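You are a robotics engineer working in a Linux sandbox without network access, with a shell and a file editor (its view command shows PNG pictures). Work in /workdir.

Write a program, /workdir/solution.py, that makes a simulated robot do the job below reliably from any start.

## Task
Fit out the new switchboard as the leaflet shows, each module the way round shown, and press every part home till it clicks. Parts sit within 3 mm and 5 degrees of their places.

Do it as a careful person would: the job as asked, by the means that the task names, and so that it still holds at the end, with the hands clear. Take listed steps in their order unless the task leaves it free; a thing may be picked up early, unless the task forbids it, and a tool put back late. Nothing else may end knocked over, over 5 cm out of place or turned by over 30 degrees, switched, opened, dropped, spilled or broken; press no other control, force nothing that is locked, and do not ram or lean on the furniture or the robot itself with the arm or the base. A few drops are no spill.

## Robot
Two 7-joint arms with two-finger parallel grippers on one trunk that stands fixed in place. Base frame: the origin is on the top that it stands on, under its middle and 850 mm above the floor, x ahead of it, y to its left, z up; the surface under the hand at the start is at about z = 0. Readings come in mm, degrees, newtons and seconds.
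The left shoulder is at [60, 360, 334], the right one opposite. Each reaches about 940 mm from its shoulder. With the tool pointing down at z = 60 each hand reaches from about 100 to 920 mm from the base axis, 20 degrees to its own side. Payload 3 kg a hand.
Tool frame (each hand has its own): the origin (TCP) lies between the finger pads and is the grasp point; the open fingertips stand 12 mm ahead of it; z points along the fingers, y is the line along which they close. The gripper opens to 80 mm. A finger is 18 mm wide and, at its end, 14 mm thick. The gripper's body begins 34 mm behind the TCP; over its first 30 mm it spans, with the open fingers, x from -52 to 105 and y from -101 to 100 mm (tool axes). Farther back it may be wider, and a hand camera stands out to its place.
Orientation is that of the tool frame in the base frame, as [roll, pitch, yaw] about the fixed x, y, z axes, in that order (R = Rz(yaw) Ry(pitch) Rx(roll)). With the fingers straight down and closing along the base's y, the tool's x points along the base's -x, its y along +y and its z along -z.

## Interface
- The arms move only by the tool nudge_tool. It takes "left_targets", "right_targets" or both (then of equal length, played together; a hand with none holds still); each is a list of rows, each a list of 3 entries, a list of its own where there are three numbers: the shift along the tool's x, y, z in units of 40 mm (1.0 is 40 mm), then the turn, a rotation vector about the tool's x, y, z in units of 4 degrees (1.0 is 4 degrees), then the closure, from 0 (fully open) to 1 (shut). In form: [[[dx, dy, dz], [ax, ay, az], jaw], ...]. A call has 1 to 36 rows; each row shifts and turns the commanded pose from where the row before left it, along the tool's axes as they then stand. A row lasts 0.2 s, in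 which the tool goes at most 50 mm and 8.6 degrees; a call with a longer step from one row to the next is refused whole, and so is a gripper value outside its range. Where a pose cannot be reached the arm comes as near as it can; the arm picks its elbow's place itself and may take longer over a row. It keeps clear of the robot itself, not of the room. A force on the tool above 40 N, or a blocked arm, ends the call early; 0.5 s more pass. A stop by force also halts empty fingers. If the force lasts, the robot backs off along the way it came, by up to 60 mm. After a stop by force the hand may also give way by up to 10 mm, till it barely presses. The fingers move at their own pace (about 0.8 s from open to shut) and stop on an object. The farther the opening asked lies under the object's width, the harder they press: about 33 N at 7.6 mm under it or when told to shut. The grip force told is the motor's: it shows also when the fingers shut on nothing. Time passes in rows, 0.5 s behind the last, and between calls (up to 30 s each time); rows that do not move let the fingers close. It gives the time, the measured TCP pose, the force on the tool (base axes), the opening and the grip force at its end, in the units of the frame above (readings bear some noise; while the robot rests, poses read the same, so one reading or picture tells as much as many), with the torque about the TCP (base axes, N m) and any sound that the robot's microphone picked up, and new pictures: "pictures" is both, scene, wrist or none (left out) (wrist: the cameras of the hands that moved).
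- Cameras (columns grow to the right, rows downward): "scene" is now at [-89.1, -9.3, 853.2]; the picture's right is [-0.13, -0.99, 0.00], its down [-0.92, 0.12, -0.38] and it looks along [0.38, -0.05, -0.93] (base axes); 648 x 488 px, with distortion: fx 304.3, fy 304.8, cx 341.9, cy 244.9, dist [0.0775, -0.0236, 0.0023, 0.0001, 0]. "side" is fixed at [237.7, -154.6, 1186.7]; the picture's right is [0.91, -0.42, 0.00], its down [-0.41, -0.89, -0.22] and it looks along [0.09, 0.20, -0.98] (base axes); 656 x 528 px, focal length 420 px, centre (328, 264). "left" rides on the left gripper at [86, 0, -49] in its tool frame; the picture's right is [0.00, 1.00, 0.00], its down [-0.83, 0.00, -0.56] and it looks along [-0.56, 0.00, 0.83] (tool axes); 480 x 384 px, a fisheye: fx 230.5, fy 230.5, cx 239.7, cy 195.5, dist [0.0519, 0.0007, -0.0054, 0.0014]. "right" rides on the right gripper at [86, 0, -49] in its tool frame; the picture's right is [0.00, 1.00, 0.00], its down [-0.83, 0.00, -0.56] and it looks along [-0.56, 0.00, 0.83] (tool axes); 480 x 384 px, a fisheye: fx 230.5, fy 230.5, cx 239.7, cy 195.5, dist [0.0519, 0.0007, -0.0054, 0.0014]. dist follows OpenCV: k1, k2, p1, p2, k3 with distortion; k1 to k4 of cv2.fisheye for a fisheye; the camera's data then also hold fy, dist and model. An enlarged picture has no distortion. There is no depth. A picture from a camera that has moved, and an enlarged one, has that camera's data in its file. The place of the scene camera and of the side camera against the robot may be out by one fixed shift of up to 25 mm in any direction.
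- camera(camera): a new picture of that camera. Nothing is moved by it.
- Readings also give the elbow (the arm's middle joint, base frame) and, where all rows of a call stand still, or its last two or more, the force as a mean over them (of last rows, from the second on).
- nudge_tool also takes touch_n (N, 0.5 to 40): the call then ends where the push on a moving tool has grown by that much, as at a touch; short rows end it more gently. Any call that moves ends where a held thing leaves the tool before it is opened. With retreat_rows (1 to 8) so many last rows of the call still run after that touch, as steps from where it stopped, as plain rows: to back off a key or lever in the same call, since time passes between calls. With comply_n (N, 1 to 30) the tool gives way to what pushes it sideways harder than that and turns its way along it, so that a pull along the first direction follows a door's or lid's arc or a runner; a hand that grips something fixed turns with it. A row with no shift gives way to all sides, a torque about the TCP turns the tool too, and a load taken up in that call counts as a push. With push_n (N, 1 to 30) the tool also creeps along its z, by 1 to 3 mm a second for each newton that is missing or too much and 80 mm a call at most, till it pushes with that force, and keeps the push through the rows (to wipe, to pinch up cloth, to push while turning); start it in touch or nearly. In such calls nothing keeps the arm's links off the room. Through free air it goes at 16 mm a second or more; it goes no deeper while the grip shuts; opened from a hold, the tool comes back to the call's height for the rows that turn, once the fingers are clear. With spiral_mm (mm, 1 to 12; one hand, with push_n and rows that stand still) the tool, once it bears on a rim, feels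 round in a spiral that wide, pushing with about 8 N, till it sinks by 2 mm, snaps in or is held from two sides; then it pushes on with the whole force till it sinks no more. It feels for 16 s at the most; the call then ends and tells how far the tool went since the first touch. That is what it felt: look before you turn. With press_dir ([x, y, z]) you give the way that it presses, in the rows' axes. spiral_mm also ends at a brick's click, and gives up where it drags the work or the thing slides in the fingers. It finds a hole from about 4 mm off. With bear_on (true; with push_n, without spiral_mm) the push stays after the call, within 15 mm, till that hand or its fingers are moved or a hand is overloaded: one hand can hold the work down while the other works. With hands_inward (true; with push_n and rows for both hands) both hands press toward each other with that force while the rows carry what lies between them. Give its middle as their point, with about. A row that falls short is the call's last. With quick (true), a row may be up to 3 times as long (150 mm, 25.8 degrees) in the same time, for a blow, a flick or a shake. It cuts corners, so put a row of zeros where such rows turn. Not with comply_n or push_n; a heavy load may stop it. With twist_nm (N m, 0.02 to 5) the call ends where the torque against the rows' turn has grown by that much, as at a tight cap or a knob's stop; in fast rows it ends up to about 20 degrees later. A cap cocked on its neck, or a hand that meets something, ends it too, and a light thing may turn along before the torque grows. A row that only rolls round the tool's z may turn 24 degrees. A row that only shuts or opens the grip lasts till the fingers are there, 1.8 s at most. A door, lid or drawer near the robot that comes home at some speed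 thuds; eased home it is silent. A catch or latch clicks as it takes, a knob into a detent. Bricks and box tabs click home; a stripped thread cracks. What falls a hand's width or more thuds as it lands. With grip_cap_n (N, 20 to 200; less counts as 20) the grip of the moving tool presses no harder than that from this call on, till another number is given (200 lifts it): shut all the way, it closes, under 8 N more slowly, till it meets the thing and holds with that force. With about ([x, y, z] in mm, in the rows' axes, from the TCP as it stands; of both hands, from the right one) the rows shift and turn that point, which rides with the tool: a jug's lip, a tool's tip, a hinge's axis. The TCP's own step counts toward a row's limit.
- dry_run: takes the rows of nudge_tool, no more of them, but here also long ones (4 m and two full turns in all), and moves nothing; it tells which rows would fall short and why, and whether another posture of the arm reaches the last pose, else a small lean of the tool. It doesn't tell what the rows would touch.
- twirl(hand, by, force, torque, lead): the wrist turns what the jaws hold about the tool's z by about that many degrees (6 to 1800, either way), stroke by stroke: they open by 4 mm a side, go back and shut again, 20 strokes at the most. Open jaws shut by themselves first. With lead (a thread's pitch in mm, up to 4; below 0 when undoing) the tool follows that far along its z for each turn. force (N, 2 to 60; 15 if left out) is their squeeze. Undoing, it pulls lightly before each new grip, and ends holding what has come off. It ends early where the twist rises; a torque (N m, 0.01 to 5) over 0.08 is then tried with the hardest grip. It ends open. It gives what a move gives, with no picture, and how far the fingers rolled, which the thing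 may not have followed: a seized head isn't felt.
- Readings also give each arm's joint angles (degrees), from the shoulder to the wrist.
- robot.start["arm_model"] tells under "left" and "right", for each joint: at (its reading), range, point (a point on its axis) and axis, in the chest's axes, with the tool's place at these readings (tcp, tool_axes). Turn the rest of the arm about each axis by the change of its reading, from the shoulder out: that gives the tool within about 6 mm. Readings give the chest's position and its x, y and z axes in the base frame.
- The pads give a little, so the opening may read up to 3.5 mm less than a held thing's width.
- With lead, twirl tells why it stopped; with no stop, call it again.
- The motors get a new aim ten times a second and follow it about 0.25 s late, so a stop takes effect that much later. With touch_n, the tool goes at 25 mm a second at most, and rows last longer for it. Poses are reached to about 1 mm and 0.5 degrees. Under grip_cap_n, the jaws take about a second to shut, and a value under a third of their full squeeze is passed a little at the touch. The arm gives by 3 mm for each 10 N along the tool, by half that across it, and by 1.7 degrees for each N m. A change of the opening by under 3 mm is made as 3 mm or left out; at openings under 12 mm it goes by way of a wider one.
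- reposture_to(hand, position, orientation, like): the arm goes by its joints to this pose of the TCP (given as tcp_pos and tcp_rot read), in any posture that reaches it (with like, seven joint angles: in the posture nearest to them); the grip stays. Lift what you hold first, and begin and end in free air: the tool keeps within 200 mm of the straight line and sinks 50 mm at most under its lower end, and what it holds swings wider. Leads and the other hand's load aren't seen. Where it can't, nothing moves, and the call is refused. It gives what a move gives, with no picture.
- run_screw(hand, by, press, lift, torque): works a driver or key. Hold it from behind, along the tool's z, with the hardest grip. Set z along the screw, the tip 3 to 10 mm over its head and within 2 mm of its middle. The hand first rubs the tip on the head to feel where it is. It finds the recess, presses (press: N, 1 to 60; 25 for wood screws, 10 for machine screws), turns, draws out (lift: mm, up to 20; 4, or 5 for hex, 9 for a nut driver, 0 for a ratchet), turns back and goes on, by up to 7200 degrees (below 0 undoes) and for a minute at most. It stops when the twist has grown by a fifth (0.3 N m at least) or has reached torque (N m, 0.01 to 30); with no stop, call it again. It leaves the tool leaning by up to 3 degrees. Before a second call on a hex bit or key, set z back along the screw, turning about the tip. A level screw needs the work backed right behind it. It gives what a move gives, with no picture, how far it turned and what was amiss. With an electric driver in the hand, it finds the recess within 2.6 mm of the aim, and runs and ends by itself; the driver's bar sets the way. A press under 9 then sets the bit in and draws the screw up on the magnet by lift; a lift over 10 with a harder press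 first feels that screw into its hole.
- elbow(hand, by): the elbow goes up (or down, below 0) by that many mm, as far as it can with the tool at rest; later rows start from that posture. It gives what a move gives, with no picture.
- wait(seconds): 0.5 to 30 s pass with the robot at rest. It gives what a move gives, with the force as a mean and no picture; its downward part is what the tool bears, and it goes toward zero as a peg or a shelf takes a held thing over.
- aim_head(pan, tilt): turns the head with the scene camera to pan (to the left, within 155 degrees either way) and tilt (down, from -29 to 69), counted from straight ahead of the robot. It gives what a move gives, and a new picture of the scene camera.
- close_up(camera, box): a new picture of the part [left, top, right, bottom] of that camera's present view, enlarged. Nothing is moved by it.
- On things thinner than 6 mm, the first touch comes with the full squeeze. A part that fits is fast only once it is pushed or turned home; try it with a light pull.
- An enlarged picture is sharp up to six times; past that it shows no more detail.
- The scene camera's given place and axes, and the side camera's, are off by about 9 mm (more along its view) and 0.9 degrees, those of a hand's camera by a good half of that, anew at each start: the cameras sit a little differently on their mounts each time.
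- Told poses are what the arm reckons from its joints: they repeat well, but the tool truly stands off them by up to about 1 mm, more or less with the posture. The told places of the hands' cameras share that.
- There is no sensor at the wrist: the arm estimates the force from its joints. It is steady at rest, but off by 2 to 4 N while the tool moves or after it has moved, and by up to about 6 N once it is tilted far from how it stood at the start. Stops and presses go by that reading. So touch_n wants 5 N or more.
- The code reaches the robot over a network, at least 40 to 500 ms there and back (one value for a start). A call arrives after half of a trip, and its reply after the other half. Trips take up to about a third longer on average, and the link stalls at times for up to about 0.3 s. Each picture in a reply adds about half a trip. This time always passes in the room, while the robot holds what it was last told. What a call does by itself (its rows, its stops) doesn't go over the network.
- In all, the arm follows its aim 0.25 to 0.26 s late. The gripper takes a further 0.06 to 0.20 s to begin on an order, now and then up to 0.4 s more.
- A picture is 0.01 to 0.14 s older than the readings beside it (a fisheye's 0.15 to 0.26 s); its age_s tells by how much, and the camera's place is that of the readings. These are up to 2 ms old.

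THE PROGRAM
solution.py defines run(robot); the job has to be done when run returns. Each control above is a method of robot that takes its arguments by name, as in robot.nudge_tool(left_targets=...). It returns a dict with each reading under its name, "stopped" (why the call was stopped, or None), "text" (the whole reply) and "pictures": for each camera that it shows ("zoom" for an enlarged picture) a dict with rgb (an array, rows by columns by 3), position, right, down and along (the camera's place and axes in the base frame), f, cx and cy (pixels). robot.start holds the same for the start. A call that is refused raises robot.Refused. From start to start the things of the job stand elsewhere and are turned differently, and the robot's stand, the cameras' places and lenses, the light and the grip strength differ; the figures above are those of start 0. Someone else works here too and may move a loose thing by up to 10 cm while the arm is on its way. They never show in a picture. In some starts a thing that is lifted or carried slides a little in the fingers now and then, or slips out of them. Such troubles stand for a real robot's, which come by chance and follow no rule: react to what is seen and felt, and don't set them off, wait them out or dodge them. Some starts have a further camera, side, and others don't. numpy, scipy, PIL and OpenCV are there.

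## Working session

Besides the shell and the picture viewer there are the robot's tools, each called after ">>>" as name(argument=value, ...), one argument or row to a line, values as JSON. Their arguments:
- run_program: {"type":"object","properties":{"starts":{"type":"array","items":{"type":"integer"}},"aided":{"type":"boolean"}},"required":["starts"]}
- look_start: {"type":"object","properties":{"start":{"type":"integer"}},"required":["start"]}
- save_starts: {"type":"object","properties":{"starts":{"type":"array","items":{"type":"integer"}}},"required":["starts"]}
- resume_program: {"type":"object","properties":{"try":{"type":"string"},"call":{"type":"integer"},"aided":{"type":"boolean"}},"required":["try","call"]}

Start 0 reads:
time: 0.0
left_tcp_pos: [514.4, 187.2, 300.1]
left_tcp_rot: [-180.0, 0.0, 180.0]
left_wrist_force: [0.0, 0.0, 0.0]
left_torque: [0.0, 0.0, 0.0]
left_width: 79.9
left_gripper_force: 0.0
left_joint angles: [15.1, -8.4, 5.6, 133.2, 1.0, 55.1, 20.1]
left_elbow: [91.9, 342.9, 659.0]
right_tcp_pos: [439.9, -204.2, 311.7]
right_tcp_rot: [-180.0, 0.0, 180.0]
right_wrist_force: [0.0, 0.0, 0.0]
right_torque: [0.0, 0.0, 0.0]
right_width: 79.9
right_gripper_force: 0.1
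right_joint angles: [12.4, -22.8, 9.5, 145.2, 4.4, 57.4, 18.7]
right_elbow: [11.0, -357.1, 656.9]
chest position: [-0.0, -0.1, 334.0]
chest axes: [[1.0, -0.0002, 0.0], [0.0002, 1.0, 0.0], [0.0, 0.0, 1.0]]
head pan, tilt: [-7.5, 67.8]
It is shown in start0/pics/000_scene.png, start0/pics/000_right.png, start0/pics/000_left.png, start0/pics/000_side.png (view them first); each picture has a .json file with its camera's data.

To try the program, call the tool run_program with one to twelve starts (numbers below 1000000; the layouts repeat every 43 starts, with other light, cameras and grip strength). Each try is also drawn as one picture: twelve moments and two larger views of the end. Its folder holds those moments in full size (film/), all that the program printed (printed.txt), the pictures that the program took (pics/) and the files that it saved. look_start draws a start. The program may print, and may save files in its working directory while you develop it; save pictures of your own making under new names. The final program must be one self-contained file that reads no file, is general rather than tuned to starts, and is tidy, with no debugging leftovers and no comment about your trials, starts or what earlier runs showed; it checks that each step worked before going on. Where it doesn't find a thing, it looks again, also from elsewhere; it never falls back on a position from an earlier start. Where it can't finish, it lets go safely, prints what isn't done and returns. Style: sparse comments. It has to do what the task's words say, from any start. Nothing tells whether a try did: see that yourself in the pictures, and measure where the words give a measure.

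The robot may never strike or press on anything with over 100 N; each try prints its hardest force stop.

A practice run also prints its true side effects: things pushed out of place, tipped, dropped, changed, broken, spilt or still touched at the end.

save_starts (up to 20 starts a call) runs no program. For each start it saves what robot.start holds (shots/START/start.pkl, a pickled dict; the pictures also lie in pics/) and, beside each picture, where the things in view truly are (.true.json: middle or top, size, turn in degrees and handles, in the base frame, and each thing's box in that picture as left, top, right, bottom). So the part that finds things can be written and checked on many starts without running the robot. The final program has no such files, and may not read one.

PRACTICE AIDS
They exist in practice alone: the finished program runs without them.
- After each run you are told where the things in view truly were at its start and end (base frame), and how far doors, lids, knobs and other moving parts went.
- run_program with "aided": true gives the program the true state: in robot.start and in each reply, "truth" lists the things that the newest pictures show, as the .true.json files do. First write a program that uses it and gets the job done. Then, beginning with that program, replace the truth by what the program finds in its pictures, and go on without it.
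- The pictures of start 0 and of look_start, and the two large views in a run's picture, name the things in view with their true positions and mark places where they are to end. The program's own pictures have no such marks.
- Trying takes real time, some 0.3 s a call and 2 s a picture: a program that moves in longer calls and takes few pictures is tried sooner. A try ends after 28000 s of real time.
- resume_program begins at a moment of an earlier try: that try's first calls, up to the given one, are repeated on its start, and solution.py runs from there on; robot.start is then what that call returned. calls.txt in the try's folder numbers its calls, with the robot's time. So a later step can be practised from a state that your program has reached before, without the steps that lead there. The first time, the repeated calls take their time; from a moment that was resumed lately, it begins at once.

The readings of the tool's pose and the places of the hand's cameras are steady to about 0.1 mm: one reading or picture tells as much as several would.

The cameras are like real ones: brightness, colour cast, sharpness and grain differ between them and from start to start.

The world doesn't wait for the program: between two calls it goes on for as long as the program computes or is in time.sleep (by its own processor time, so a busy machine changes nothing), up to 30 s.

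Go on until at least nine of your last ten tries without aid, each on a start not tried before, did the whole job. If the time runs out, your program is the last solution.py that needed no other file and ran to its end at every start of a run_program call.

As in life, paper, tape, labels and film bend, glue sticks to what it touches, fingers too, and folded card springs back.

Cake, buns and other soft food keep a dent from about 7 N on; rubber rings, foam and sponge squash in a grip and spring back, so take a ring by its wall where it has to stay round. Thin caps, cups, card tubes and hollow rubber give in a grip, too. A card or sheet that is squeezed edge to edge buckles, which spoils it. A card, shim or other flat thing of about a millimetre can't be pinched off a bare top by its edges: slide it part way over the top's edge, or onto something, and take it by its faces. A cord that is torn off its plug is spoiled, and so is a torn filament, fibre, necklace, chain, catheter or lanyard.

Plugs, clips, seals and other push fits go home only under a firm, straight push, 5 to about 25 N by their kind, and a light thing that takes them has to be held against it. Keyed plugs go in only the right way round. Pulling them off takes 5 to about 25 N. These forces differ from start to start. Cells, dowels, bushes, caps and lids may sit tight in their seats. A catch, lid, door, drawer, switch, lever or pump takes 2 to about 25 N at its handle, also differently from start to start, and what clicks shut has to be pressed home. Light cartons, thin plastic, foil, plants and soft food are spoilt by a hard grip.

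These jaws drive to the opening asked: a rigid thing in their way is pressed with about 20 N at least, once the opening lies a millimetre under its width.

```bash
cd /workdir; ls -laR . | head -50; for f in start0/pics/*.json; do echo $f; cat $f; echo; done
```

```text
.:
total 16
drwxr-xr-x  4 agent agent 4096 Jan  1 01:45 .
drwxr-xr-x 22 root  root  4096 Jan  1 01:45 ..
drwxr-xr-x  2 agent agent 4096 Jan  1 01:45 pics
drwxr-xr-x  3 agent agent 4096 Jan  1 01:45 start0

./pics:
total 8
drwxr-xr-x 2 agent agent 4096 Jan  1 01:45 .
drwxr-xr-x 4 agent agent 4096 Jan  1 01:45 ..

./start0:
total 12
drwxr-xr-x 3 agent agent 4096 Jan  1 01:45 .
drwxr-xr-x 4 agent agent 4096 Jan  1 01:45 ..
drwxr-xr-x 2 agent agent 4096 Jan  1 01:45 pics

./start0/pics:
total 1516
drwxr-xr-x 2 agent agent   4096 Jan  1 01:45 .
drwxr-xr-x 3 agent agent   4096 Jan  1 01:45 ..
-rw-r--r-- 1 agent agent    268 Jan  1  1970 000_left.json
-rw-r--r-- 1 agent agent 240406 Jan  1  1970 000_left.png
-rw-r--r-- 1 agent agent    266 Jan  1  1970 000_right.json
-rw-r--r-- 1 agent agent 273839 Jan  1  1970 000_right.png
-rw-r--r-- 1 agent agent    272 Jan  1  1970 000_scene.json
-rw-r--r-- 1 agent agent 518994 Jan  1  1970 000_scene.png
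-rw-r--r-- 1 agent agent    197 Jan  1  1970 000_side.json
-rw-r--r-- 1 agent agent 490774 Jan  1  1970 000_side.png
start0/pics/000_left.json
{"position": [428.1, 187.3, 348.9], "right": [0.0003, 1.0, -0.0006], "down": [0.8263, 0.0001, 0.5632], "along": [0.5632, -0.0005, -0.8263], "f": 230.5, "cx": 239.7, "cy": 195.5, "fy": 230.5, "dist": [0.0519, 0.0007, -0.0054, 0.0014], "model": "fisheye", "age_s": 0.22}
start0/pics/000_right.json
{"position": [353.6, -204.5, 359.3], "right": [-0.0005, 1.0, 0.0001], "down": [0.827, 0.0004, 0.562], "along": [0.562, 0.0004, -0.8271], "f": 230.5, "cx": 239.7, "cy": 195.5, "fy": 230.5, "dist": [0.0519, 0.0007, -0.0054, 0.0014], "model": "fisheye", "age_s": 0.191}
start0/pics/000_scene.json
{"position": [-89.1, -9.3, 853.2], "right": [-0.1306, -0.9914, 0.0], "down": [-0.9178, 0.1209, -0.3782], "along": [0.375, -0.0494, -0.9257], "f": 304.3, "cx": 341.9, "cy": 244.9, "fy": 304.8, "dist": [0.0775, -0.0236, 0.0023, 0.0001, 0], "model": "radial", "age_s": 0.023}
start0/pics/000_side.json
{"position": [237.7, -154.6, 1186.7], "right": [0.9077, -0.4195, 0.0], "down": [-0.4096, -0.8862, -0.2166], "along": [0.0909, 0.1966, -0.9763], "f": 419.6, "cx": 328.0, "cy": 264.0, "age_s": 0.015}
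```

View /workdir/start0/pics/000_scene.png

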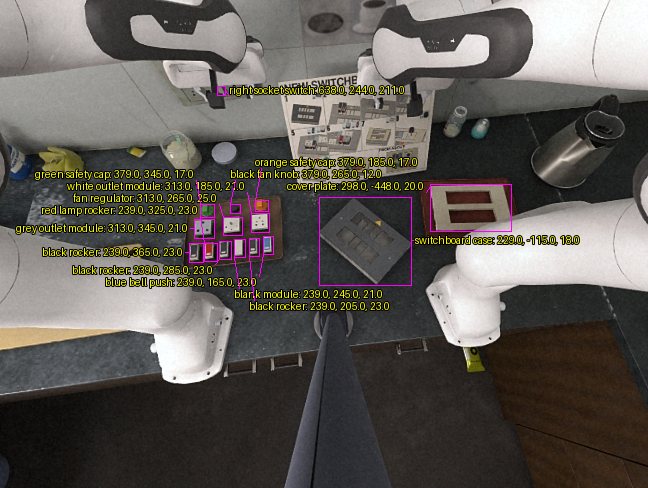

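View /workdir/start0/pics/000_right.png

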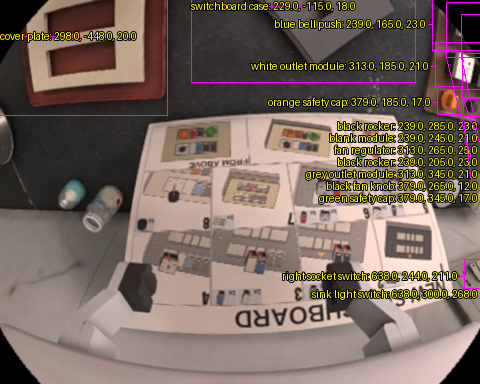

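View /workdir/start0/pics/000_left.png

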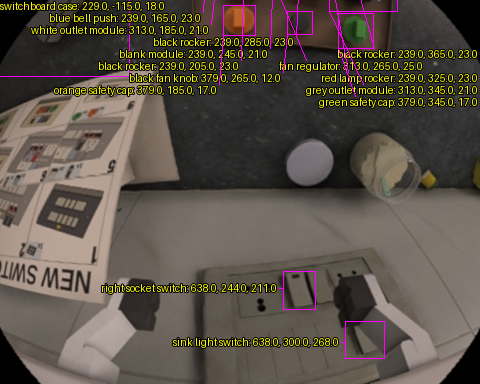

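View /workdir/start0/pics/000_side.png

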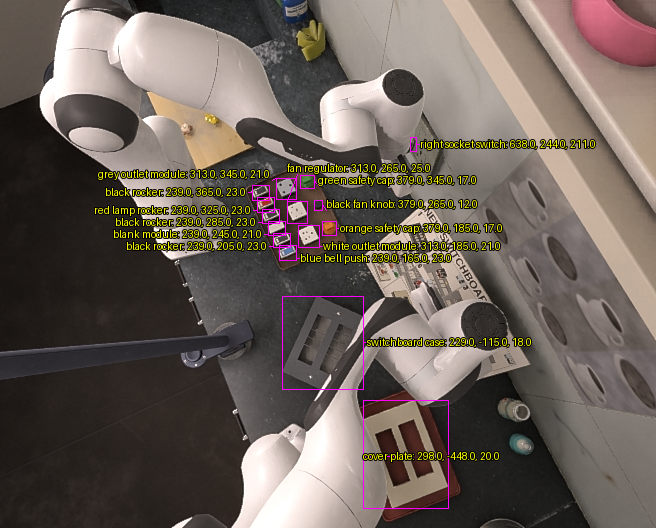

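>>> save_starts(
  starts=[0,1,2,3,4,5,6,7,8,9,10,11,12,13,14,15,16,17,18,19],
)

```text
shots/0: start.pkl, pics/000_scene.true.json, pics/000_right.true.json, pics/000_left.true.json, pics/000_side.true.json
shots/1: start.pkl, pics/000_scene.true.json, pics/000_right.true.json, pics/000_left.true.json, pics/000_side.true.json
shots/2: start.pkl, pics/000_scene.true.json, pics/000_right.true.json, pics/000_left.true.json, pics/000_side.true.json
shots/3: start.pkl, pics/000_scene.true.json, pics/000_right.true.json, pics/000_left.true.json, pics/000_side.true.json
shots/4: start.pkl, pics/000_scene.true.json, pics/000_right.true.json, pics/000_left.true.json, pics/000_side.true.json
shots/5: start.pkl, pics/000_scene.true.json, pics/000_right.true.json, pics/000_left.true.json, pics/000_side.true.json
shots/6: start.pkl, pics/000_scene.true.json, pics/000_right.true.json, pics/000_left.true.json, pics/000_side.true.json
shots/7: start.pkl, pics/000_scene.true.json, pics/000_right.true.json, pics/000_left.true.json, pics/000_side.true.json
shots/8: start.pkl, pics/000_scene.true.json, pics/000_right.true.json, pics/000_left.true.json, pics/000_side.true.json
shots/9: start.pkl, pics/000_scene.true.json, pics/000_right.true.json, pics/000_left.true.json, pics/000_side.true.json
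shots/10: start.pkl, pics/000_scene.true.json, pics/000_right.true.json, pics/000_left.true.json, pics/000_side.true.json
shots/11: start.pkl, pics/000_scene.true.json, pics/000_right.true.json, pics/000_left.true.json, pics/000_side.true.json
shots/12: start.pkl, pics/000_scene.true.json, pics/000_right.true.json, pics/000_left.true.json, pics/000_side.true.json
shots/13: start.pkl, pics/000_scene.true.json, pics/000_right.true.json, pics/000_left.true.json, pics/000_side.true.json
shots/14: start.pkl, pics/000_scene.true.json, pics/000_right.true.json, pics/000_left.true.json, pics/000_side.true.json
shots/15: start.pkl, pics/000_scene.true.json, pics/000_right.true.json, pics/000_left.true.json, pics/000_side.true.json
shots/16: start.pkl, pics/000_scene.true.json, pics/000_right.true.json, pics/000_left.true.json, pics/000_side.true.json
shots/17: start.pkl, pics/000_scene.true.json, pics/000_right.true.json, pics/000_left.true.json, pics/000_side.true.json
shots/18: start.pkl, pics/000_scene.true.json, pics/000_right.true.json, pics/000_left.true.json, pics/000_side.true.json
shots/19: start.pkl, pics/000_scene.true.json, pics/000_right.true.json, pics/000_left.true.json, pics/000_side.true.json
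```

```bash
cd /workdir; ls -R shots | head -40; nproc; free -g; python3 -c "import cv2,scipy,numpy,sys;print(cv2.__version__,scipy.__version__,numpy.__version__,sys.version)"; pip list 2>/dev/null
```

```text
shots:
0
1
10
11
12
13
14
15
16
17
18
19
2
3
4
5
6
7
8
9

shots/0:
pics
start.pkl

shots/0/pics:
000_left.json
000_left.png
000_left.true.json
000_right.json
000_right.png
000_right.true.json
000_scene.json
000_scene.png
000_scene.true.json
000_side.json
000_side.png
000_side.true.json

2
               total        used        free      shared  buff/cache   available
Mem:               3           0           3           0           0           3
Swap:              0           0           0
4.12.0 1.16.1 2.3.5 3.13.15 (main, Aug  5 2026, 12:25:43) [GCC 15.3.0]
```

```bash
cd /workdir; cat shots/0/pics/000_scene.true.json; echo; python3 -c "
import pickle
d=pickle.load(open('shots/0/start.pkl','rb'))
for k,v in d.items():
    if k=='pictures':
        for c,p in v.items(): print(c,{a:(b if a!='rgb' else b.shape) for a,b in p.items()})
    else: print(k,repr(v))
"
```

```text
{"time_s": 0.0, "things": [{"name": "switchboard case", "centre": [229.0, -115.0, 18.0], "size": [222.0, 152.0, 36.0], "yaw": -139.0, "tilt": 0, "foot_top_z": [0.0, 36.0], "box": [319, 197, 411, 285]}, {"name": "black rocker", "centre": [239.0, 285.0, 23.0], "size": [22.0, 44.0, 37.0], "yaw": -90.0, "tilt": 0, "foot_top_z": [4.0, 41.0], "box": [219, 241, 231, 259]}, {"name": "black rocker", "centre": [239.0, 365.0, 23.0], "size": [22.0, 44.0, 37.0], "yaw": -90.0, "tilt": 0, "foot_top_z": [4.0, 41.0], "box": [189, 243, 203, 262]}, {"name": "blue bell push", "centre": [239.0, 165.0, 23.0], "size": [22.0, 44.0, 37.0], "yaw": -90.0, "tilt": 0, "foot_top_z": [4.0, 41.0], "box": [263, 236, 273, 254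]}, {"name": "blank module", "centre": [239.0, 245.0, 21.0], "size": [22.0, 44.0, 33.0], "yaw": -90.0, "tilt": 0, "foot_top_z": [4.0, 37.0], "box": [234, 239, 245, 257]}, {"name": "fan regulator", "centre": [313.0, 265.0, 25.0], "size": [44.0, 44.0, 42.0], "yaw": -90.0, "tilt": 0, "foot_top_z": [4.0, 47.0], "box": [223, 217, 242, 235]}, {"name": "white outlet module", "centre": [313.0, 185.0, 21.0], "size": [44.0, 44.0, 33.0], "yaw": -90.0, "tilt": 0, "foot_top_z": [4.0, 37.0], "box": [251, 213, 269, 232]}, {"name": "black rocker", "centre": [239.0, 205.0, 23.0], "size": [22.0, 44.0, 37.0], "yaw": -90.0, "tilt": 0, "foot_top_z": [4.0, 41.0], "box": [249, 238, 259, 256]}, {"name": "red lamp rocker", "centre": [239.0, 325.0, 23.0], "size": [22.0, 44.0, 37.0], "yaw": -90.0, "tilt": 0, "foot_top_z": [4.0, 41.0], "box": [204, 243, 217, 261]}, {"name": "grey outlet module", "centre": [313.0, 345.0, 21.0], "size": [44.0, 44.0, 33.0], "yaw": -90.0, "tilt": 0, "foot_top_z": [4.0, 37.0], "box": [194, 219, 214, 238]}, {"name": "black fan knob", "centre": [379.0, 265.0, 12.0], "size": [26.0, 26.0, 16.0], "yaw": -90.0, "tilt": 0, "foot_top_z": [4.0, 20.0], "box": [230, 204, 240, 213]}, {"name": "green safety cap", "centre": [379.0, 345.0, 17.0], "size": [40.0, 40.0, 26.0], "yaw": -90.0, "tilt": 0, "foot_top_z": [4.0, 31.0], "box": [200, 204, 214, 217]}, {"name": "cover plate", "centre": [298.0, -448.0, 20.0], "size": [222.0, 152.0, 8.0], "yaw": -95.0, "tilt": 0, "foot_top_z": [16.0, 24.0], "box": [430, 184, 511, 231]}, {"name": "orange safety cap", "centre": [379.0, 185.0, 17.0], "size": [40.0, 40.0, 26.0], "yaw": -90.0, "tilt": 0, "foot_top_z": [4.0, 31.0], "box": [255, 200, 268, 211]}, {"name": "right socket switch", "centre": [638.0, 244.0, 211.0], "handles": [[632.0, 243.0, 199.0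]], "moves": "turns", "axis": [0.0, -1.0, 0.1], "pivot": [640.0, 244.0, 211.0], "now": -7.0, "shut_open": [-7.0, 7.0], "box": [217, 86, 225, 95]}, {"name": "sink light switch", "centre": [638.0, 300.0, 268.0], "handles": [[632.0, 299.0, 255.0]], "moves": "turns", "axis": [0.0, -1.0, 0.1], "pivot": [640.0, 300.0, 268.0], "now": -7.0, "shut_open": [-7.0, 7.0]}]}
stopped None
text 'time: 0.0\nleft_tcp_pos: [514.4, 187.2, 300.1]\nleft_tcp_rot: [-180.0, 0.0, 180.0]\nleft_wrist_force: [0.0, 0.0, 0.0]\nleft_torque: [0.0, 0.0, 0.0]\nleft_width: 79.9\nleft_gripper_force: 0.0\nleft_joint angles: [15.1, -8.4, 5.6, 133.2, 1.0, 55.1, 20.1]\nleft_elbow: [91.9, 342.9, 659.0]\nright_tcp_pos: [439.9, -204.2, 311.7]\nright_tcp_rot: [-180.0, 0.0, 180.0]\nright_wrist_force: [0.0, 0.0, 0.0]\nright_torque: [0.0, 0.0, 0.0]\nright_width: 79.9\nright_gripper_force: 0.1\nright_joint angles: [12.4, -22.8, 9.5, 145.2, 4.4, 57.4, 18.7]\nright_elbow: [11.0, -357.1, 656.9]\nchest position: [-0.0, -0.1, 334.0]\nchest axes: [[1.0, -0.0002, 0.0], [0.0002, 1.0, 0.0], [0.0, 0.0, 1.0]]\nhead pan, tilt: [-7.5, 67.8]'
time 0.0
left_tcp_pos [514.4, 187.2, 300.1]
left_tcp_rot [-180.0, 0.0, 180.0]
left_wrist_force [0.0, 0.0, 0.0]
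left_torque [0.0, 0.0, 0.0]
left_width 79.9
left_gripper_force 0.0
left_joint angles [15.1, -8.4, 5.6, 133.2, 1.0, 55.1, 20.1]
left_elbow [91.9, 342.9, 659.0]
right_tcp_pos [439.9, -204.2, 311.7]
right_tcp_rot [-180.0, 0.0, 180.0]
right_wrist_force [0.0, 0.0, 0.0]
right_torque [0.0, 0.0, 0.0]
right_width 79.9
right_gripper_force 0.1
right_joint angles [12.4, -22.8, 9.5, 145.2, 4.4, 57.4, 18.7]
right_elbow [11.0, -357.1, 656.9]
chest position [-0.0, -0.1, 334.0]
chest axes [[1.0, -0.0002, 0.0], [0.0002, 1.0, 0.0], [0.0, 0.0, 1.0]]
head pan, tilt [-7.5, 67.8]
scene {'position': array([-89.1,  -9.3, 853.2]), 'right': array([-0.1306, -0.9914,  0.    ]), 'down': array([-0.9178,  0.1209, -0.3782]), 'along': array([ 0.375 , -0.0494, -0.9257]), 'f': 304.3, 'cx': 341.9, 'cy': 244.9, 'fy': 304.8, 'dist': array([ 0.0775, -0.0236,  0.0023,  0.0001,  0.    ]), 'model': 'radial', 'age_s': 0.023, 'rgb': (488, 648, 3)}
right {'position': array([ 353.6, -204.5,  359.3]), 'right': array([-5.e-04,  1.e+00,  1.e-04]), 'down': array([8.27e-01, 4.00e-04, 5.62e-01]), 'along': array([ 5.620e-01,  4.000e-04, -8.271e-01]), 'f': 230.5, 'cx': 239.7, 'cy': 195.5, 'fy': 230.5, 'dist': array([ 0.0519,  0.0007, -0.0054,  0.0014]), 'model': 'fisheye', 'age_s': 0.191, 'rgb': (384, 480, 3)}
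left {'position': array([428.1, 187.3, 348.9]), 'right': array([ 3.e-04,  1.e+00, -6.e-04]), 'down': array([8.263e-01, 1.000e-04, 5.632e-01]), 'along': array([ 5.632e-01, -5.000e-04, -8.263e-01]), 'f': 230.5, 'cx': 239.7, 'cy': 195.5, 'fy': 230.5, 'dist': array([ 0.0519,  0.0007, -0.0054,  0.0014]), 'model': 'fisheye', 'age_s': 0.22, 'rgb': (384, 480, 3)}
side {'position': array([ 237.7, -154.6, 1186.7]), 'right': array([ 0.9077, -0.4195,  0.    ]), 'down': array([-0.4096, -0.8862, -0.2166]), 'along': array([ 0.0909,  0.1966, -0.9763]), 'f': 419.6, 'cx': 328.0, 'cy': 264.0, 'age_s': 0.015, 'rgb': (528, 656, 3)}
arm_model {'left': {'at': [15.13, -8.37, 5.57, 133.16, 0.98, 55.13, 20.09], 'range': [[-164.0, 164.0], [-99.0, 99.0], [-164.0, 164.0], [6.0, 174.0], [-164.0, 164.0], [-33.0, 179.0], [-209.0, 119.0]], 'point': [[60.0, 360.0, 0.0], [60.0, 360.0, 0.0], [15.6, 372.0, 312.7], [91.9, 343.1, 324.6], [431.8, 217.4, 173.0], [431.8, 217.4, 173.0], [514.5, 187.1, 66.1]], 'axis': [[0.0, 0.0, -1.0], [0.261, 0.9653, 0.0], [0.1405, -0.038, -0.9894], [0.3525, 0.9357, 0.0141], [-0.771, 0.2818, 0.5711], [0.3434, 0.9392, 0.0001], [-0.0007, 0.0002, 1.0]], 'slides': [False, False, False, False, False, False, False], 'tcp': [514.6, 187.1, -33.9], 'tool_axes': [[-1.0, -0.0002, -0.0007], [-0.0002, 1.0, -0.0002], [0.0007, -0.0002, -1.0]]}, 'right': {'at': [12.36, -22.8, 9.52, 145.25, 4.4, 57.37, 18.73], 'range': [[-164.0, 164.0], [-99.0, 99.0], [-164.0, 164.0], [6.0, 174.0], [-164.0, 164.0], [-33.0, 179.0], [-209.0, 119.0]], 'point': [[60.0, -360.0, 0.0], [60.0, -360.0, 0.0], [-59.6, -386.2, 291.3], [10.7, -356.8, 322.9], [356.8, -232.5, 184.9], [356.8, -232.5, 184.9], [440.1, -204.1, 77.9]], 'axis': [[0.0, 0.0, 1.0], [-0.214, 0.9768, 0.0], [-0.3785, -0.0829, 0.9219], [-0.36, 0.9308, -0.0641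], [0.7971, 0.2711, -0.5396], [-0.3217, 0.9468, 0.0006], [-0.0006, 0.0004, -1.0]], 'slides': [False, False, False, False, False, False, False], 'tcp': [440.0, -204.1, -22.1], 'tool_axes': [[-1.0, -0.0007, 0.0006], [-0.0007, 1.0, 0.0004], [-0.0006, 0.0004, -1.0]]}}
```

```bash
cd /workdir; mkdir -p v; python3 -c "
import cv2,numpy as np
for g in range(0,20,6):
    ims=[cv2.resize(cv2.imread(f'shots/{i}/pics/000_scene.png'),(648,488)) if i<20 else np.zeros((488,648,3),np.uint8) for i in range(g,g+6)]
    cv2.imwrite(f'v/m{g}.png',np.vstack([np.hstack(ims[:3]),np.hstack(ims[3:])]))
"
```

```text
(no output)
```

View /workdir/v/m0.png

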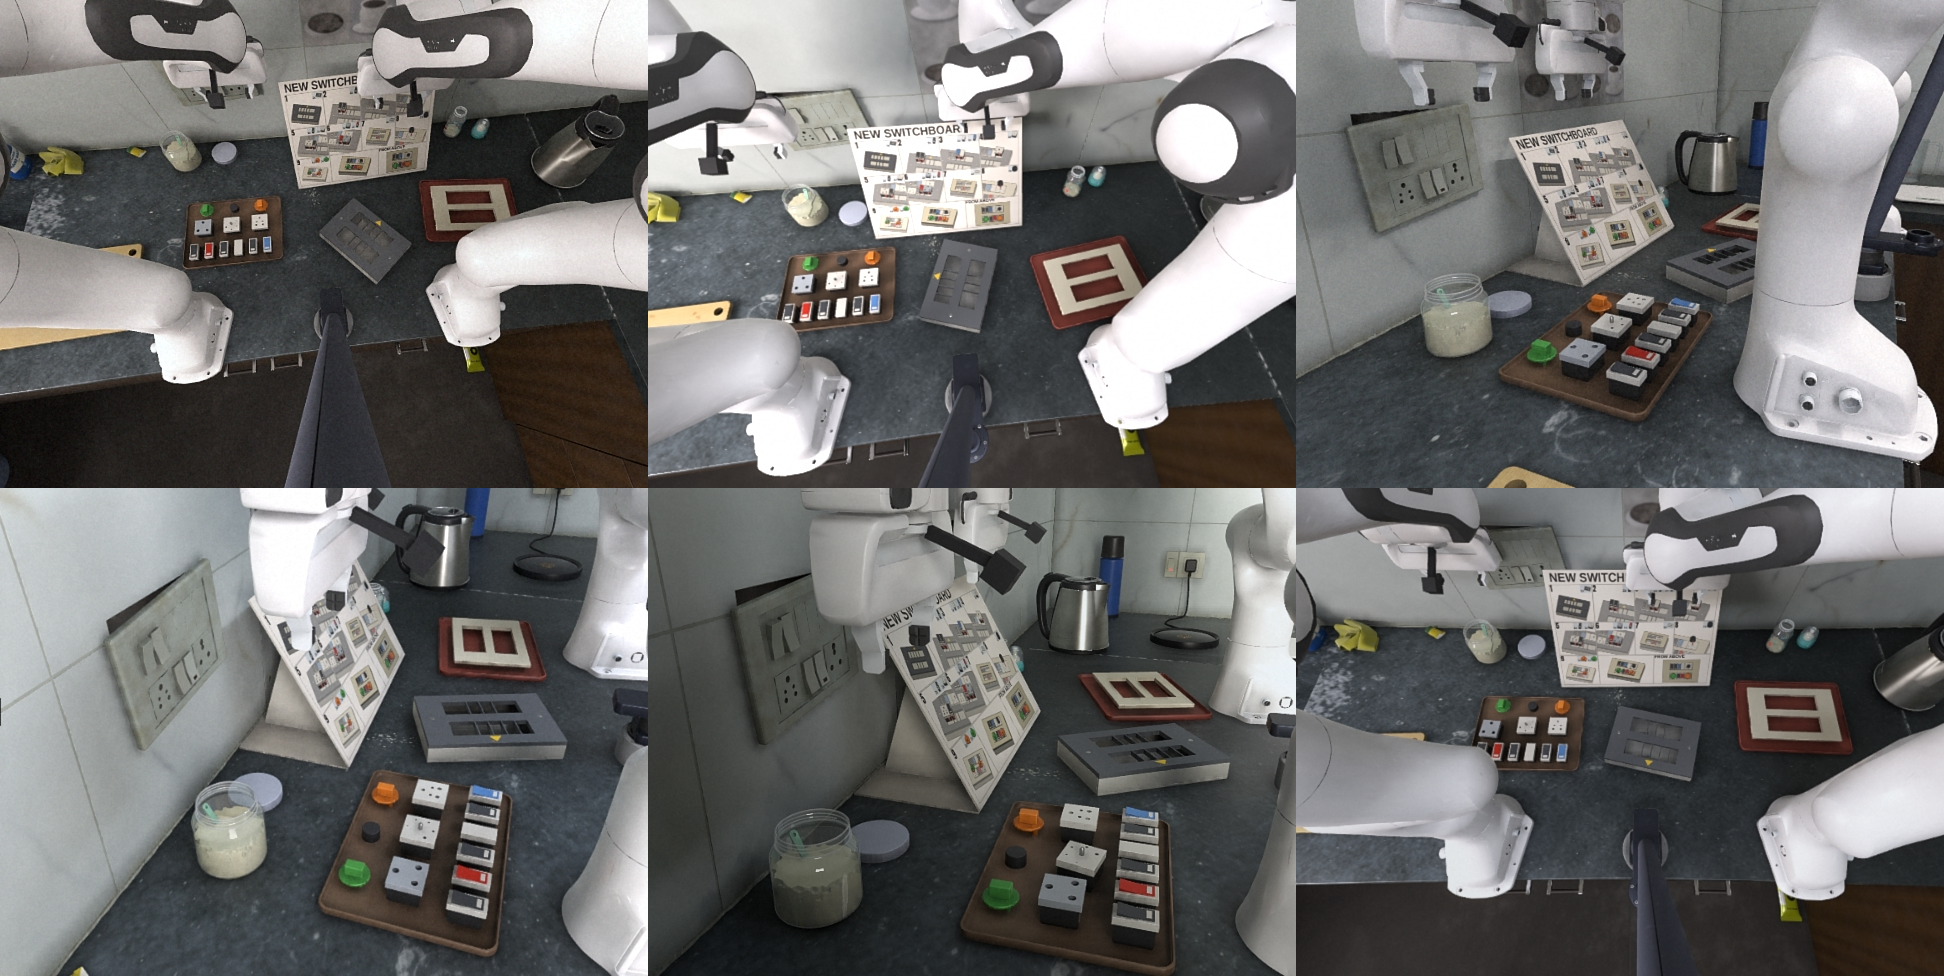

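View /workdir/v/m6.png

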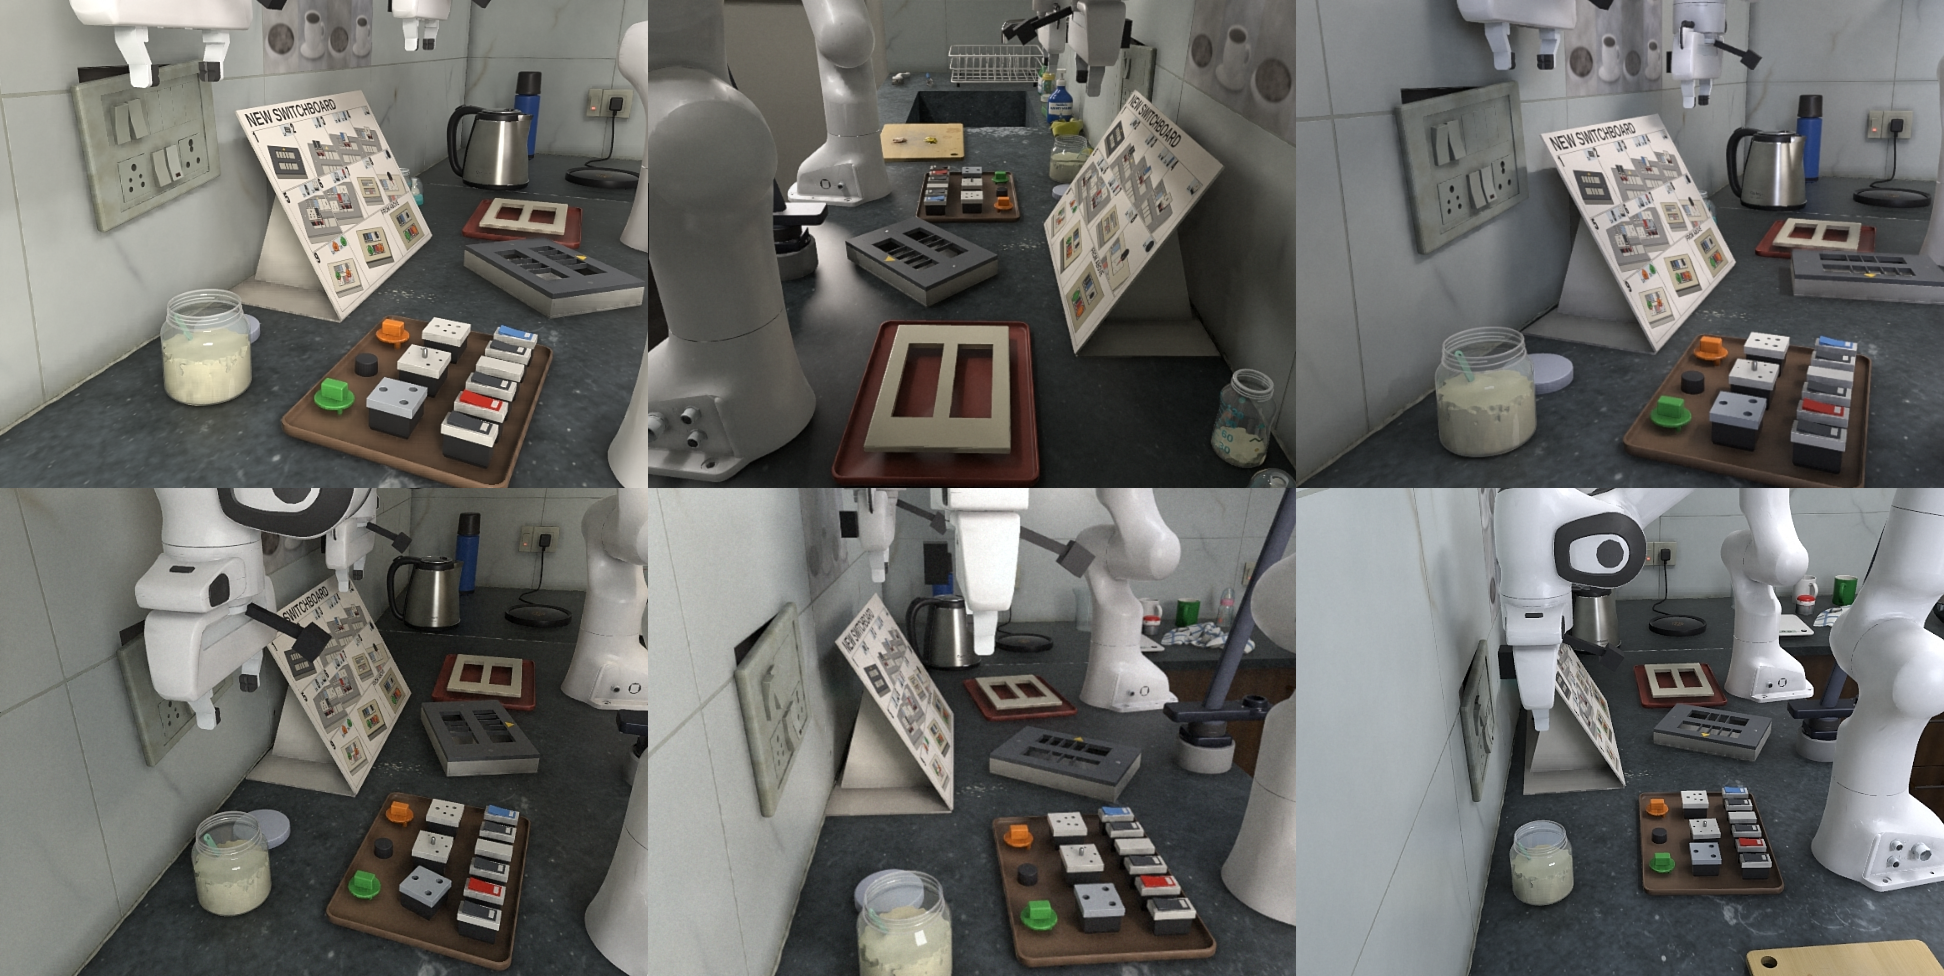

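```bash
cd /workdir; python3 -c "
import pickle,json,glob,numpy as np
for i in range(20):
    d=pickle.load(open(f'shots/{i}/start.pkl','rb'))
    T={}
    for f in glob.glob(f'shots/{i}/pics/*.true.json'):
        for t in json.load(open(f))['things']:
            if 'size' in t: T[(t['name'],tuple(t['centre']))]=t
    print(i,{c:(p['rgb'].shape[:2],round(p['f']),p.get('model'),np.round(p['position']).tolist()) for c,p in d['pictures'].items() if c!='right'},d.get('head pan, tilt'),d['chest position'],d['left_tcp_pos'],d['right_tcp_pos'], d['arm_model']['left']['point'][0])
    print('    ',[(k[0][:9],k[1],t['yaw']) for k,t in sorted(T.items()) if k[0][:5] in ('switc','cover','blue ','green')])
"
```

```text
0 {'scene': ((488, 648), 304, 'radial', [-89.0, -9.0, 853.0]), 'left': ((384, 480), 230, 'fisheye', [428.0, 187.0, 349.0]), 'side': ((528, 656), 420, None, [238.0, -155.0, 1187.0])} [-7.5, 67.8] [-0.0, -0.1, 334.0] [514.4, 187.2, 300.1] [439.9, -204.2, 311.7] [60.0, 360.0, 0.0]
     [('blue bell', (239.0, 165.0, 23.0), -90.0), ('cover pla', (298.0, -448.0, 20.0), -95.0), ('green saf', (379.0, 345.0, 17.0), -90.0), ('switchboa', (229.0, -115.0, 18.0), -139.0)]
1 {'scene': ((488, 648), 340, 'radial', [-78.0, -8.0, 861.0]), 'left': ((384, 480), 230, 'fisheye', [346.0, 356.0, 406.0]), 'side': ((528, 656), 725, None, [-60.0, 69.0, 1463.0])} [-5.7, 61.7] [0.0, 0.0, 334.0] [432.3, 356.6, 356.7] [552.9, -91.2, 281.6] [60.0, 360.0, 0.0]
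     [('blue bell', (234.0, 215.0, 23.0), -90.0), ('cover pla', (252.0, -345.0, 20.0), -82.0), ('green saf', (373.0, 395.0, 17.0), -90.0), ('switchboa', (271.0, 1.0, 18.0), -18.0)]
2 {'scene': ((488, 648), 492, 'radial', [11.0, 942.0, 393.0]), 'left': ((384, 480), 230, 'fisheye', [389.0, 448.0, 402.0]), 'side': ((528, 656), 537, None, [86.0, 46.0, 1164.0])} None [0.0, -0.2, 333.9] [475.2, 448.2, 353.0] [557.6, 48.9, 339.6] [60.0, 360.0, 0.0]
     [('blue bell', (239.0, 265.0, 23.0), -90.0), ('cover pla', (250.0, -337.0, 20.0), -96.0), ('green saf', (379.0, 445.0, 17.0), -90.0), ('switchboa', (219.0, 32.0, 18.0), -115.0)]
3 {'scene': ((488, 648), 583, 'radial', [258.0, 877.0, 580.0]), 'left': ((384, 480), 230, 'fisheye', [332.0, 396.0, 403.0]), 'side': ((528, 656), 556, None, [-18.0, 101.0, 1097.0])} None [0.1, 0.1, 334.0] [417.8, 395.3, 353.4] [590.2, -97.7, 282.5] [60.0, 360.0, 0.0]
     [('blue bell', (239.0, 215.0, 23.0), -90.0), ('cover pla', (289.0, -334.0, 20.0), -80.0), ('green saf', (379.0, 395.0, 17.0), -90.0), ('switchboa', (260.0, 10.0, 18.0), 20.0), ('switchboa', (549.0, -33.0, 133.0), -90.0)]
4 {'scene': ((488, 648), 615, 'radial', [234.0, 926.0, 426.0]), 'left': ((384, 480), 230, 'fisheye', [372.0, 452.0, 344.0]), 'side': ((528, 656), 725, None, [-464.0, 1454.0, 639.0])} None [-0.0, 0.1, 334.0] [457.8, 451.7, 295.1] [550.4, -102.3, 282.9] [60.0, 360.0, 0.0]
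     [('blue bell', (238.0, 223.0, 23.0), -88.0), ('cover pla', (273.0, -359.0, 20.0), -69.0), ('green saf', (372.0, 408.0, 17.0), -88.0), ('switchboa', (251.0, -4.0, 18.0), 33.0)]
5 {'scene': ((488, 648), 338, 'radial', [-86.0, -0.0, 855.0]), 'left': ((384, 480), 230, 'fisheye', [451.0, 404.0, 331.0]), 'side': ((528, 656), 481, None, [259.0, 90.0, 1178.0])} [-0.4, 66.5] [-0.0, 0.0, 334.0] [536.8, 403.8, 281.9] [481.5, -58.7, 289.5] [60.0, 360.0, 0.0]
     [('blue bell', (228.0, 208.0, 23.0), -91.0), ('cover pla', (347.0, -392.0, 20.0), -92.0), ('green saf', (372.0, 385.0, 17.0), -91.0), ('switchboa', (262.0, -23.0, 18.0), 77.0)]
6 {'scene': ((488, 648), 641, 'radial', [158.0, 928.0, 371.0]), 'left': ((384, 480), 230, 'fisheye', [433.0, 426.0, 374.0]), 'side': ((528, 656), 586, None, [2.0, -16.0, 1134.0])} None [0.1, 0.1, 334.0] [519.4, 426.4, 325.1] [465.7, -133.5, 348.6] [60.0, 360.0, 0.0]
     [('blue bell', (234.0, 221.0, 23.0), -92.0), ('cover pla', (306.0, -393.0, 20.0), -87.0), ('green saf', (382.0, 395.0, 17.0), -92.0), ('switchboa', (230.0, -60.0, 18.0), 133.0)]
7 {'scene': ((488, 648), 587, 'radial', [306.0, -901.0, 483.0]), 'left': ((384, 480), 230, 'fisheye', [405.0, 466.0, 310.0]), 'side': ((528, 656), 574, None, [-27.0, 857.0, 484.0])} None [0.1, -0.2, 334.0] [490.4, 466.3, 260.6] [484.4, -27.3, 316.0] [60.0, 360.0, 0.0]
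     [('blue bell', (239.0, 215.0, 23.0), -90.0), ('cover pla', (284.0, -330.0, 20.0), -93.0), ('green saf', (379.0, 395.0, 17.0), -90.0), ('switchboa', (226.0, -3.0, 18.0), 133.0)]
8 {'scene': ((488, 648), 666, 'radial', [212.0, 944.0, 338.0]), 'left': ((384, 480), 230, 'fisheye', [508.0, 264.0, 402.0]), 'side': ((528, 656), 588, None, [-44.0, -91.0, 1123.0])} None [0.0, 0.0, 334.0] [593.6, 263.6, 352.7] [521.0, -204.8, 290.1] [60.0, 360.0, 0.0]
     [('blue bell', (239.0, 215.0, 23.0), -90.0), ('cover pla', (314.0, -394.0, 20.0), -90.0), ('green saf', (379.0, 395.0, 17.0), -90.0), ('switchboa', (221.0, -140.0, 18.0), 10.0)]
9 {'scene': ((488, 648), 580, 'radial', [274.0, 906.0, 511.0]), 'left': ((384, 480), 230, 'fisheye', [436.0, 424.0, 317.0]), 'side': ((528, 656), 725, None, [-386.0, 1453.0, 763.0])} None [-0.1, -0.2, 334.0] [521.5, 423.5, 268.1] [545.3, -129.0, 270.7] [60.0, 360.0, 0.0]
     [('blue bell', (233.0, 217.0, 23.0), -94.0), ('cover pla', (291.0, -358.0, 20.0), -90.0), ('green saf', (386.0, 386.0, 17.0), -94.0), ('switchboa', (291.0, -50.0, 18.0), 111.0)]
10 {'scene': ((488, 648), 581, 'radial', [465.0, 911.0, 451.0]), 'left': ((384, 480), 230, 'fisheye', [350.0, 352.0, 372.0]), 'side': ((528, 656), 572, None, [3.0, -38.0, 1130.0])} None [0.2, 0.0, 334.0] [435.4, 351.4, 323.4] [554.3, -7.9, 340.3] [60.0, 360.0, 0.0]
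     [('blue bell', (232.0, 227.0, 23.0), -91.0), ('cover pla', (283.0, -383.0, 20.0), -82.0), ('green saf', (373.0, 406.0, 17.0), -91.0), ('switchboa', (253.0, 13.0, 18.0), 146.0)]
11 {'scene': ((488, 648), 671, 'radial', [473.0, 1218.0, 654.0]), 'left': ((384, 480), 230, 'fisheye', [459.0, 393.0, 341.0]), 'side': ((528, 656), 564, None, [-44.0, -17.0, 1127.0])} None [-0.0, 0.0, 334.0] [544.5, 393.1, 291.6] [550.2, -103.9, 269.6] [60.0, 360.0, 0.0]
     [('blue bell', (229.0, 210.0, 23.0), -93.0), ('cover pla', (250.0, -392.0, 20.0), -90.0), ('green saf', (379.0, 382.0, 17.0), -93.0), ('switchboa', (213.0, -80.0, 18.0), -27.0)]
12 {'scene': ((488, 648), 560, 'radial', [362.0, 874.0, 586.0]), 'left': ((384, 480), 230, 'fisheye', [426.0, 334.0, 388.0]), 'side': ((528, 656), 725, None, [-270.0, 1349.0, 1072.0])} None [0.1, -0.1, 333.9] [511.9, 333.5, 338.4] [513.5, -119.4, 358.4] [60.0, 360.0, 0.0]
     [('blue bell', (230.0, 227.0, 23.0), -93.0), ('cover pla', (299.0, -396.0, 20.0), -88.0), ('green saf', (379.0, 400.0, 17.0), -93.0), ('switchboa', (244.0, -89.0, 18.0), 69.0)]
13 {'scene': ((488, 648), 262, 'radial', [-88.0, 3.0, 854.0]), 'left': ((384, 480), 230, 'fisheye', [388.0, 334.0, 371.0]), 'side': ((528, 656), 563, None, [124.0, 51.0, 1163.0])} [2.6, 67.5] [0.1, -0.0, 334.0] [473.9, 333.5, 321.9] [553.4, -83.4, 347.4] [60.0, 360.0, 0.0]
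     [('blue bell', (236.0, 214.0, 23.0), -86.0), ('cover pla', (343.0, -394.0, 20.0), -87.0), ('green saf', (365.0, 402.0, 17.0), -86.0), ('switchboa', (266.0, -26.0, 18.0), -136.0)]
14 {'scene': ((488, 648), 661, 'radial', [94.0, 916.0, 362.0]), 'left': ((384, 480), 230, 'fisheye', [468.0, 288.0, 380.0]), 'side': ((528, 656), 620, None, [-64.0, 20.0, 1107.0])} None [0.1, -0.2, 334.0] [554.5, 287.6, 331.5] [550.3, -103.2, 339.7] [60.0, 360.0, 0.0]
     [('blue bell', (233.0, 209.0, 23.0), -91.0), ('cover pla', (275.0, -387.0, 20.0), -93.0), ('green saf', (376.0, 386.0, 17.0), -91.0), ('switchboa', (270.0, -81.0, 18.0), 90.0)]
15 {'scene': ((488, 648), 581, 'radial', [422.0, 887.0, 384.0]), 'left': ((384, 480), 230, 'fisheye', [501.0, 330.0, 363.0]), 'side': ((528, 656), 608, None, [-57.0, -57.0, 1087.0])} None [-0.1, 0.1, 333.9] [586.8, 329.3, 314.3] [509.2, -129.7, 345.0] [60.0, 360.0, 0.0]
     [('blue bell', (231.0, 159.0, 23.0), -89.0), ('cover pla', (300.0, -381.0, 20.0), -90.0), ('green saf', (368.0, 342.0, 17.0), -89.0), ('switchboa', (303.0, -53.0, 18.0), -102.0)]
16 {'scene': ((488, 648), 671, 'radial', [182.0, 1332.0, 380.0]), 'left': ((384, 480), 230, 'fisheye', [407.0, 456.0, 334.0]), 'side': ((528, 656), 651, None, [42.0, 768.0, 776.0])} None [-0.0, 0.0, 333.9] [492.2, 456.2, 285.6] [484.7, 20.1, 303.9] [60.0, 360.0, 0.0]
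     [('blue bell', (242.0, 256.0, 23.0), -87.0), ('cover pla', (349.0, -352.0, 20.0), -100.0), ('green saf', (374.0, 442.0, 17.0), -87.0), ('switchboa', (235.0, 20.0, 18.0), 119.0)]
17 {'scene': ((488, 648), 666, 'radial', [139.0, 930.0, 339.0]), 'left': ((384, 480), 230, 'fisheye', [441.0, 355.0, 363.0]), 'side': ((528, 656), 584, None, [-32.0, -46.0, 1104.0])} None [-0.0, -0.1, 334.1] [527.1, 354.5, 314.5] [477.9, -84.0, 256.8] [60.0, 360.0, 0.0]
     [('blue bell', (239.0, 215.0, 23.0), -90.0), ('cover pla', (291.0, -350.0, 20.0), -97.0), ('green saf', (379.0, 395.0, 17.0), -90.0), ('switchboa', (240.0, -10.0, 18.0), 143.0)]
18 {'scene': ((488, 648), 618, 'radial', [279.0, -985.0, 458.0]), 'left': ((384, 480), 230, 'fisheye', [369.0, 244.0, 407.0]), 'side': ((528, 656), 599, None, [16.0, 826.0, 577.0])} None [0.0, -0.0, 333.9] [454.7, 243.7, 358.3] [591.5, -145.3, 354.0] [60.0, 360.0, 0.0]
     [('blue bell', (238.0, 228.0, 23.0), -92.0), ('cover pla', (316.0, -387.0, 20.0), -83.0), ('green saf', (383.0, 404.0, 17.0), -92.0), ('switchboa', (246.0, -85.0, 18.0), 121.0)]
19 {'scene': ((488, 648), 560, 'radial', [129.0, 979.0, 381.0]), 'left': ((384, 480), 230, 'fisheye', [333.0, 547.0, 410.0]), 'side': ((528, 656), 544, None, [-20.0, -82.0, 1054.0])} None [0.0, 0.0, 334.0] [419.0, 547.3, 360.8] [484.9, -12.7, 335.0] [60.0, 360.0, 0.0]
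     [('blue bell', (239.0, 265.0, 23.0), -90.0), ('cover pla', (263.0, -269.0, 20.0), -80.0), ('green saf', (379.0, 445.0, 17.0), -90.0), ('switchboa', (251.0, 46.0, 18.0), 170.0), ('switchboa', (537.0, 39.0, 133.0), -90.0)]
```

>>> save_starts(
  starts=[20,21,22,23,24,25,26,27,28,29],
)

```text
shots/20: start.pkl, pics/000_scene.true.json, pics/000_right.true.json, pics/000_left.true.json, pics/000_side.true.json
shots/21: start.pkl, pics/000_scene.true.json, pics/000_right.true.json, pics/000_left.true.json, pics/000_side.true.json
shots/22: start.pkl, pics/000_scene.true.json, pics/000_right.true.json, pics/000_left.true.json, pics/000_side.true.json
shots/23: start.pkl, pics/000_scene.true.json, pics/000_right.true.json, pics/000_left.true.json, pics/000_side.true.json
shots/24: start.pkl, pics/000_scene.true.json, pics/000_right.true.json, pics/000_left.true.json, pics/000_side.true.json
shots/25: start.pkl, pics/000_scene.true.json, pics/000_right.true.json, pics/000_left.true.json, pics/000_side.true.json
shots/26: start.pkl, pics/000_scene.true.json, pics/000_right.true.json, pics/000_left.true.json, pics/000_side.true.json
shots/27: start.pkl, pics/000_scene.true.json, pics/000_right.true.json, pics/000_left.true.json, pics/000_side.true.json
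shots/28: start.pkl, pics/000_scene.true.json, pics/000_right.true.json, pics/000_left.true.json, pics/000_side.true.json
shots/29: start.pkl, pics/000_scene.true.json, pics/000_right.true.json, pics/000_left.true.json, pics/000_side.true.json
```

```bash
cd /workdir; cat > solution.py <<'EOF'
import numpy as np, cv2
from scipy.spatial.transform import Rotation as Ro
def run(robot):
    def save(n,r):
        for c,p in r['pictures'].items():
            cv2.imwrite(f'{n}_{c}.png',p['rgb'][:,:,::-1]); print(n,c,{k:v for k,v in p.items() if k!='rgb'},p['rgb'].shape)
    r=robot.nudge_tool(right_targets=[[[0,-1,0],[0,0,0],0]]*4+[[[0,0,0],[0,0,0],0]],pictures='none')
    print(r['text']); print(r.keys())
    save('a',robot.close_up(camera='scene',box=[190,105,390,245]))
    save('b',robot.close_up(camera='scene',box=[195,120,295,190]))
    save('c',robot.close_up(camera='scene',box=[285,115,385,185]))
    save('d',robot.close_up(camera='scene',box=[205,170,305,240]))
    save('e',robot.close_up(camera='scene',box=[285,170,385,240]))
    save('f',robot.close_up(camera='scene',box=[125,240,255,335]))
    save('g',robot.close_up(camera='scene',box=[250,235,380,335]))
    r=robot.close_up(camera='right',box=[140,100,340,260]);print(r['text'],r.keys())
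    save('h',r)
EOF
```

```text
(no output)
```

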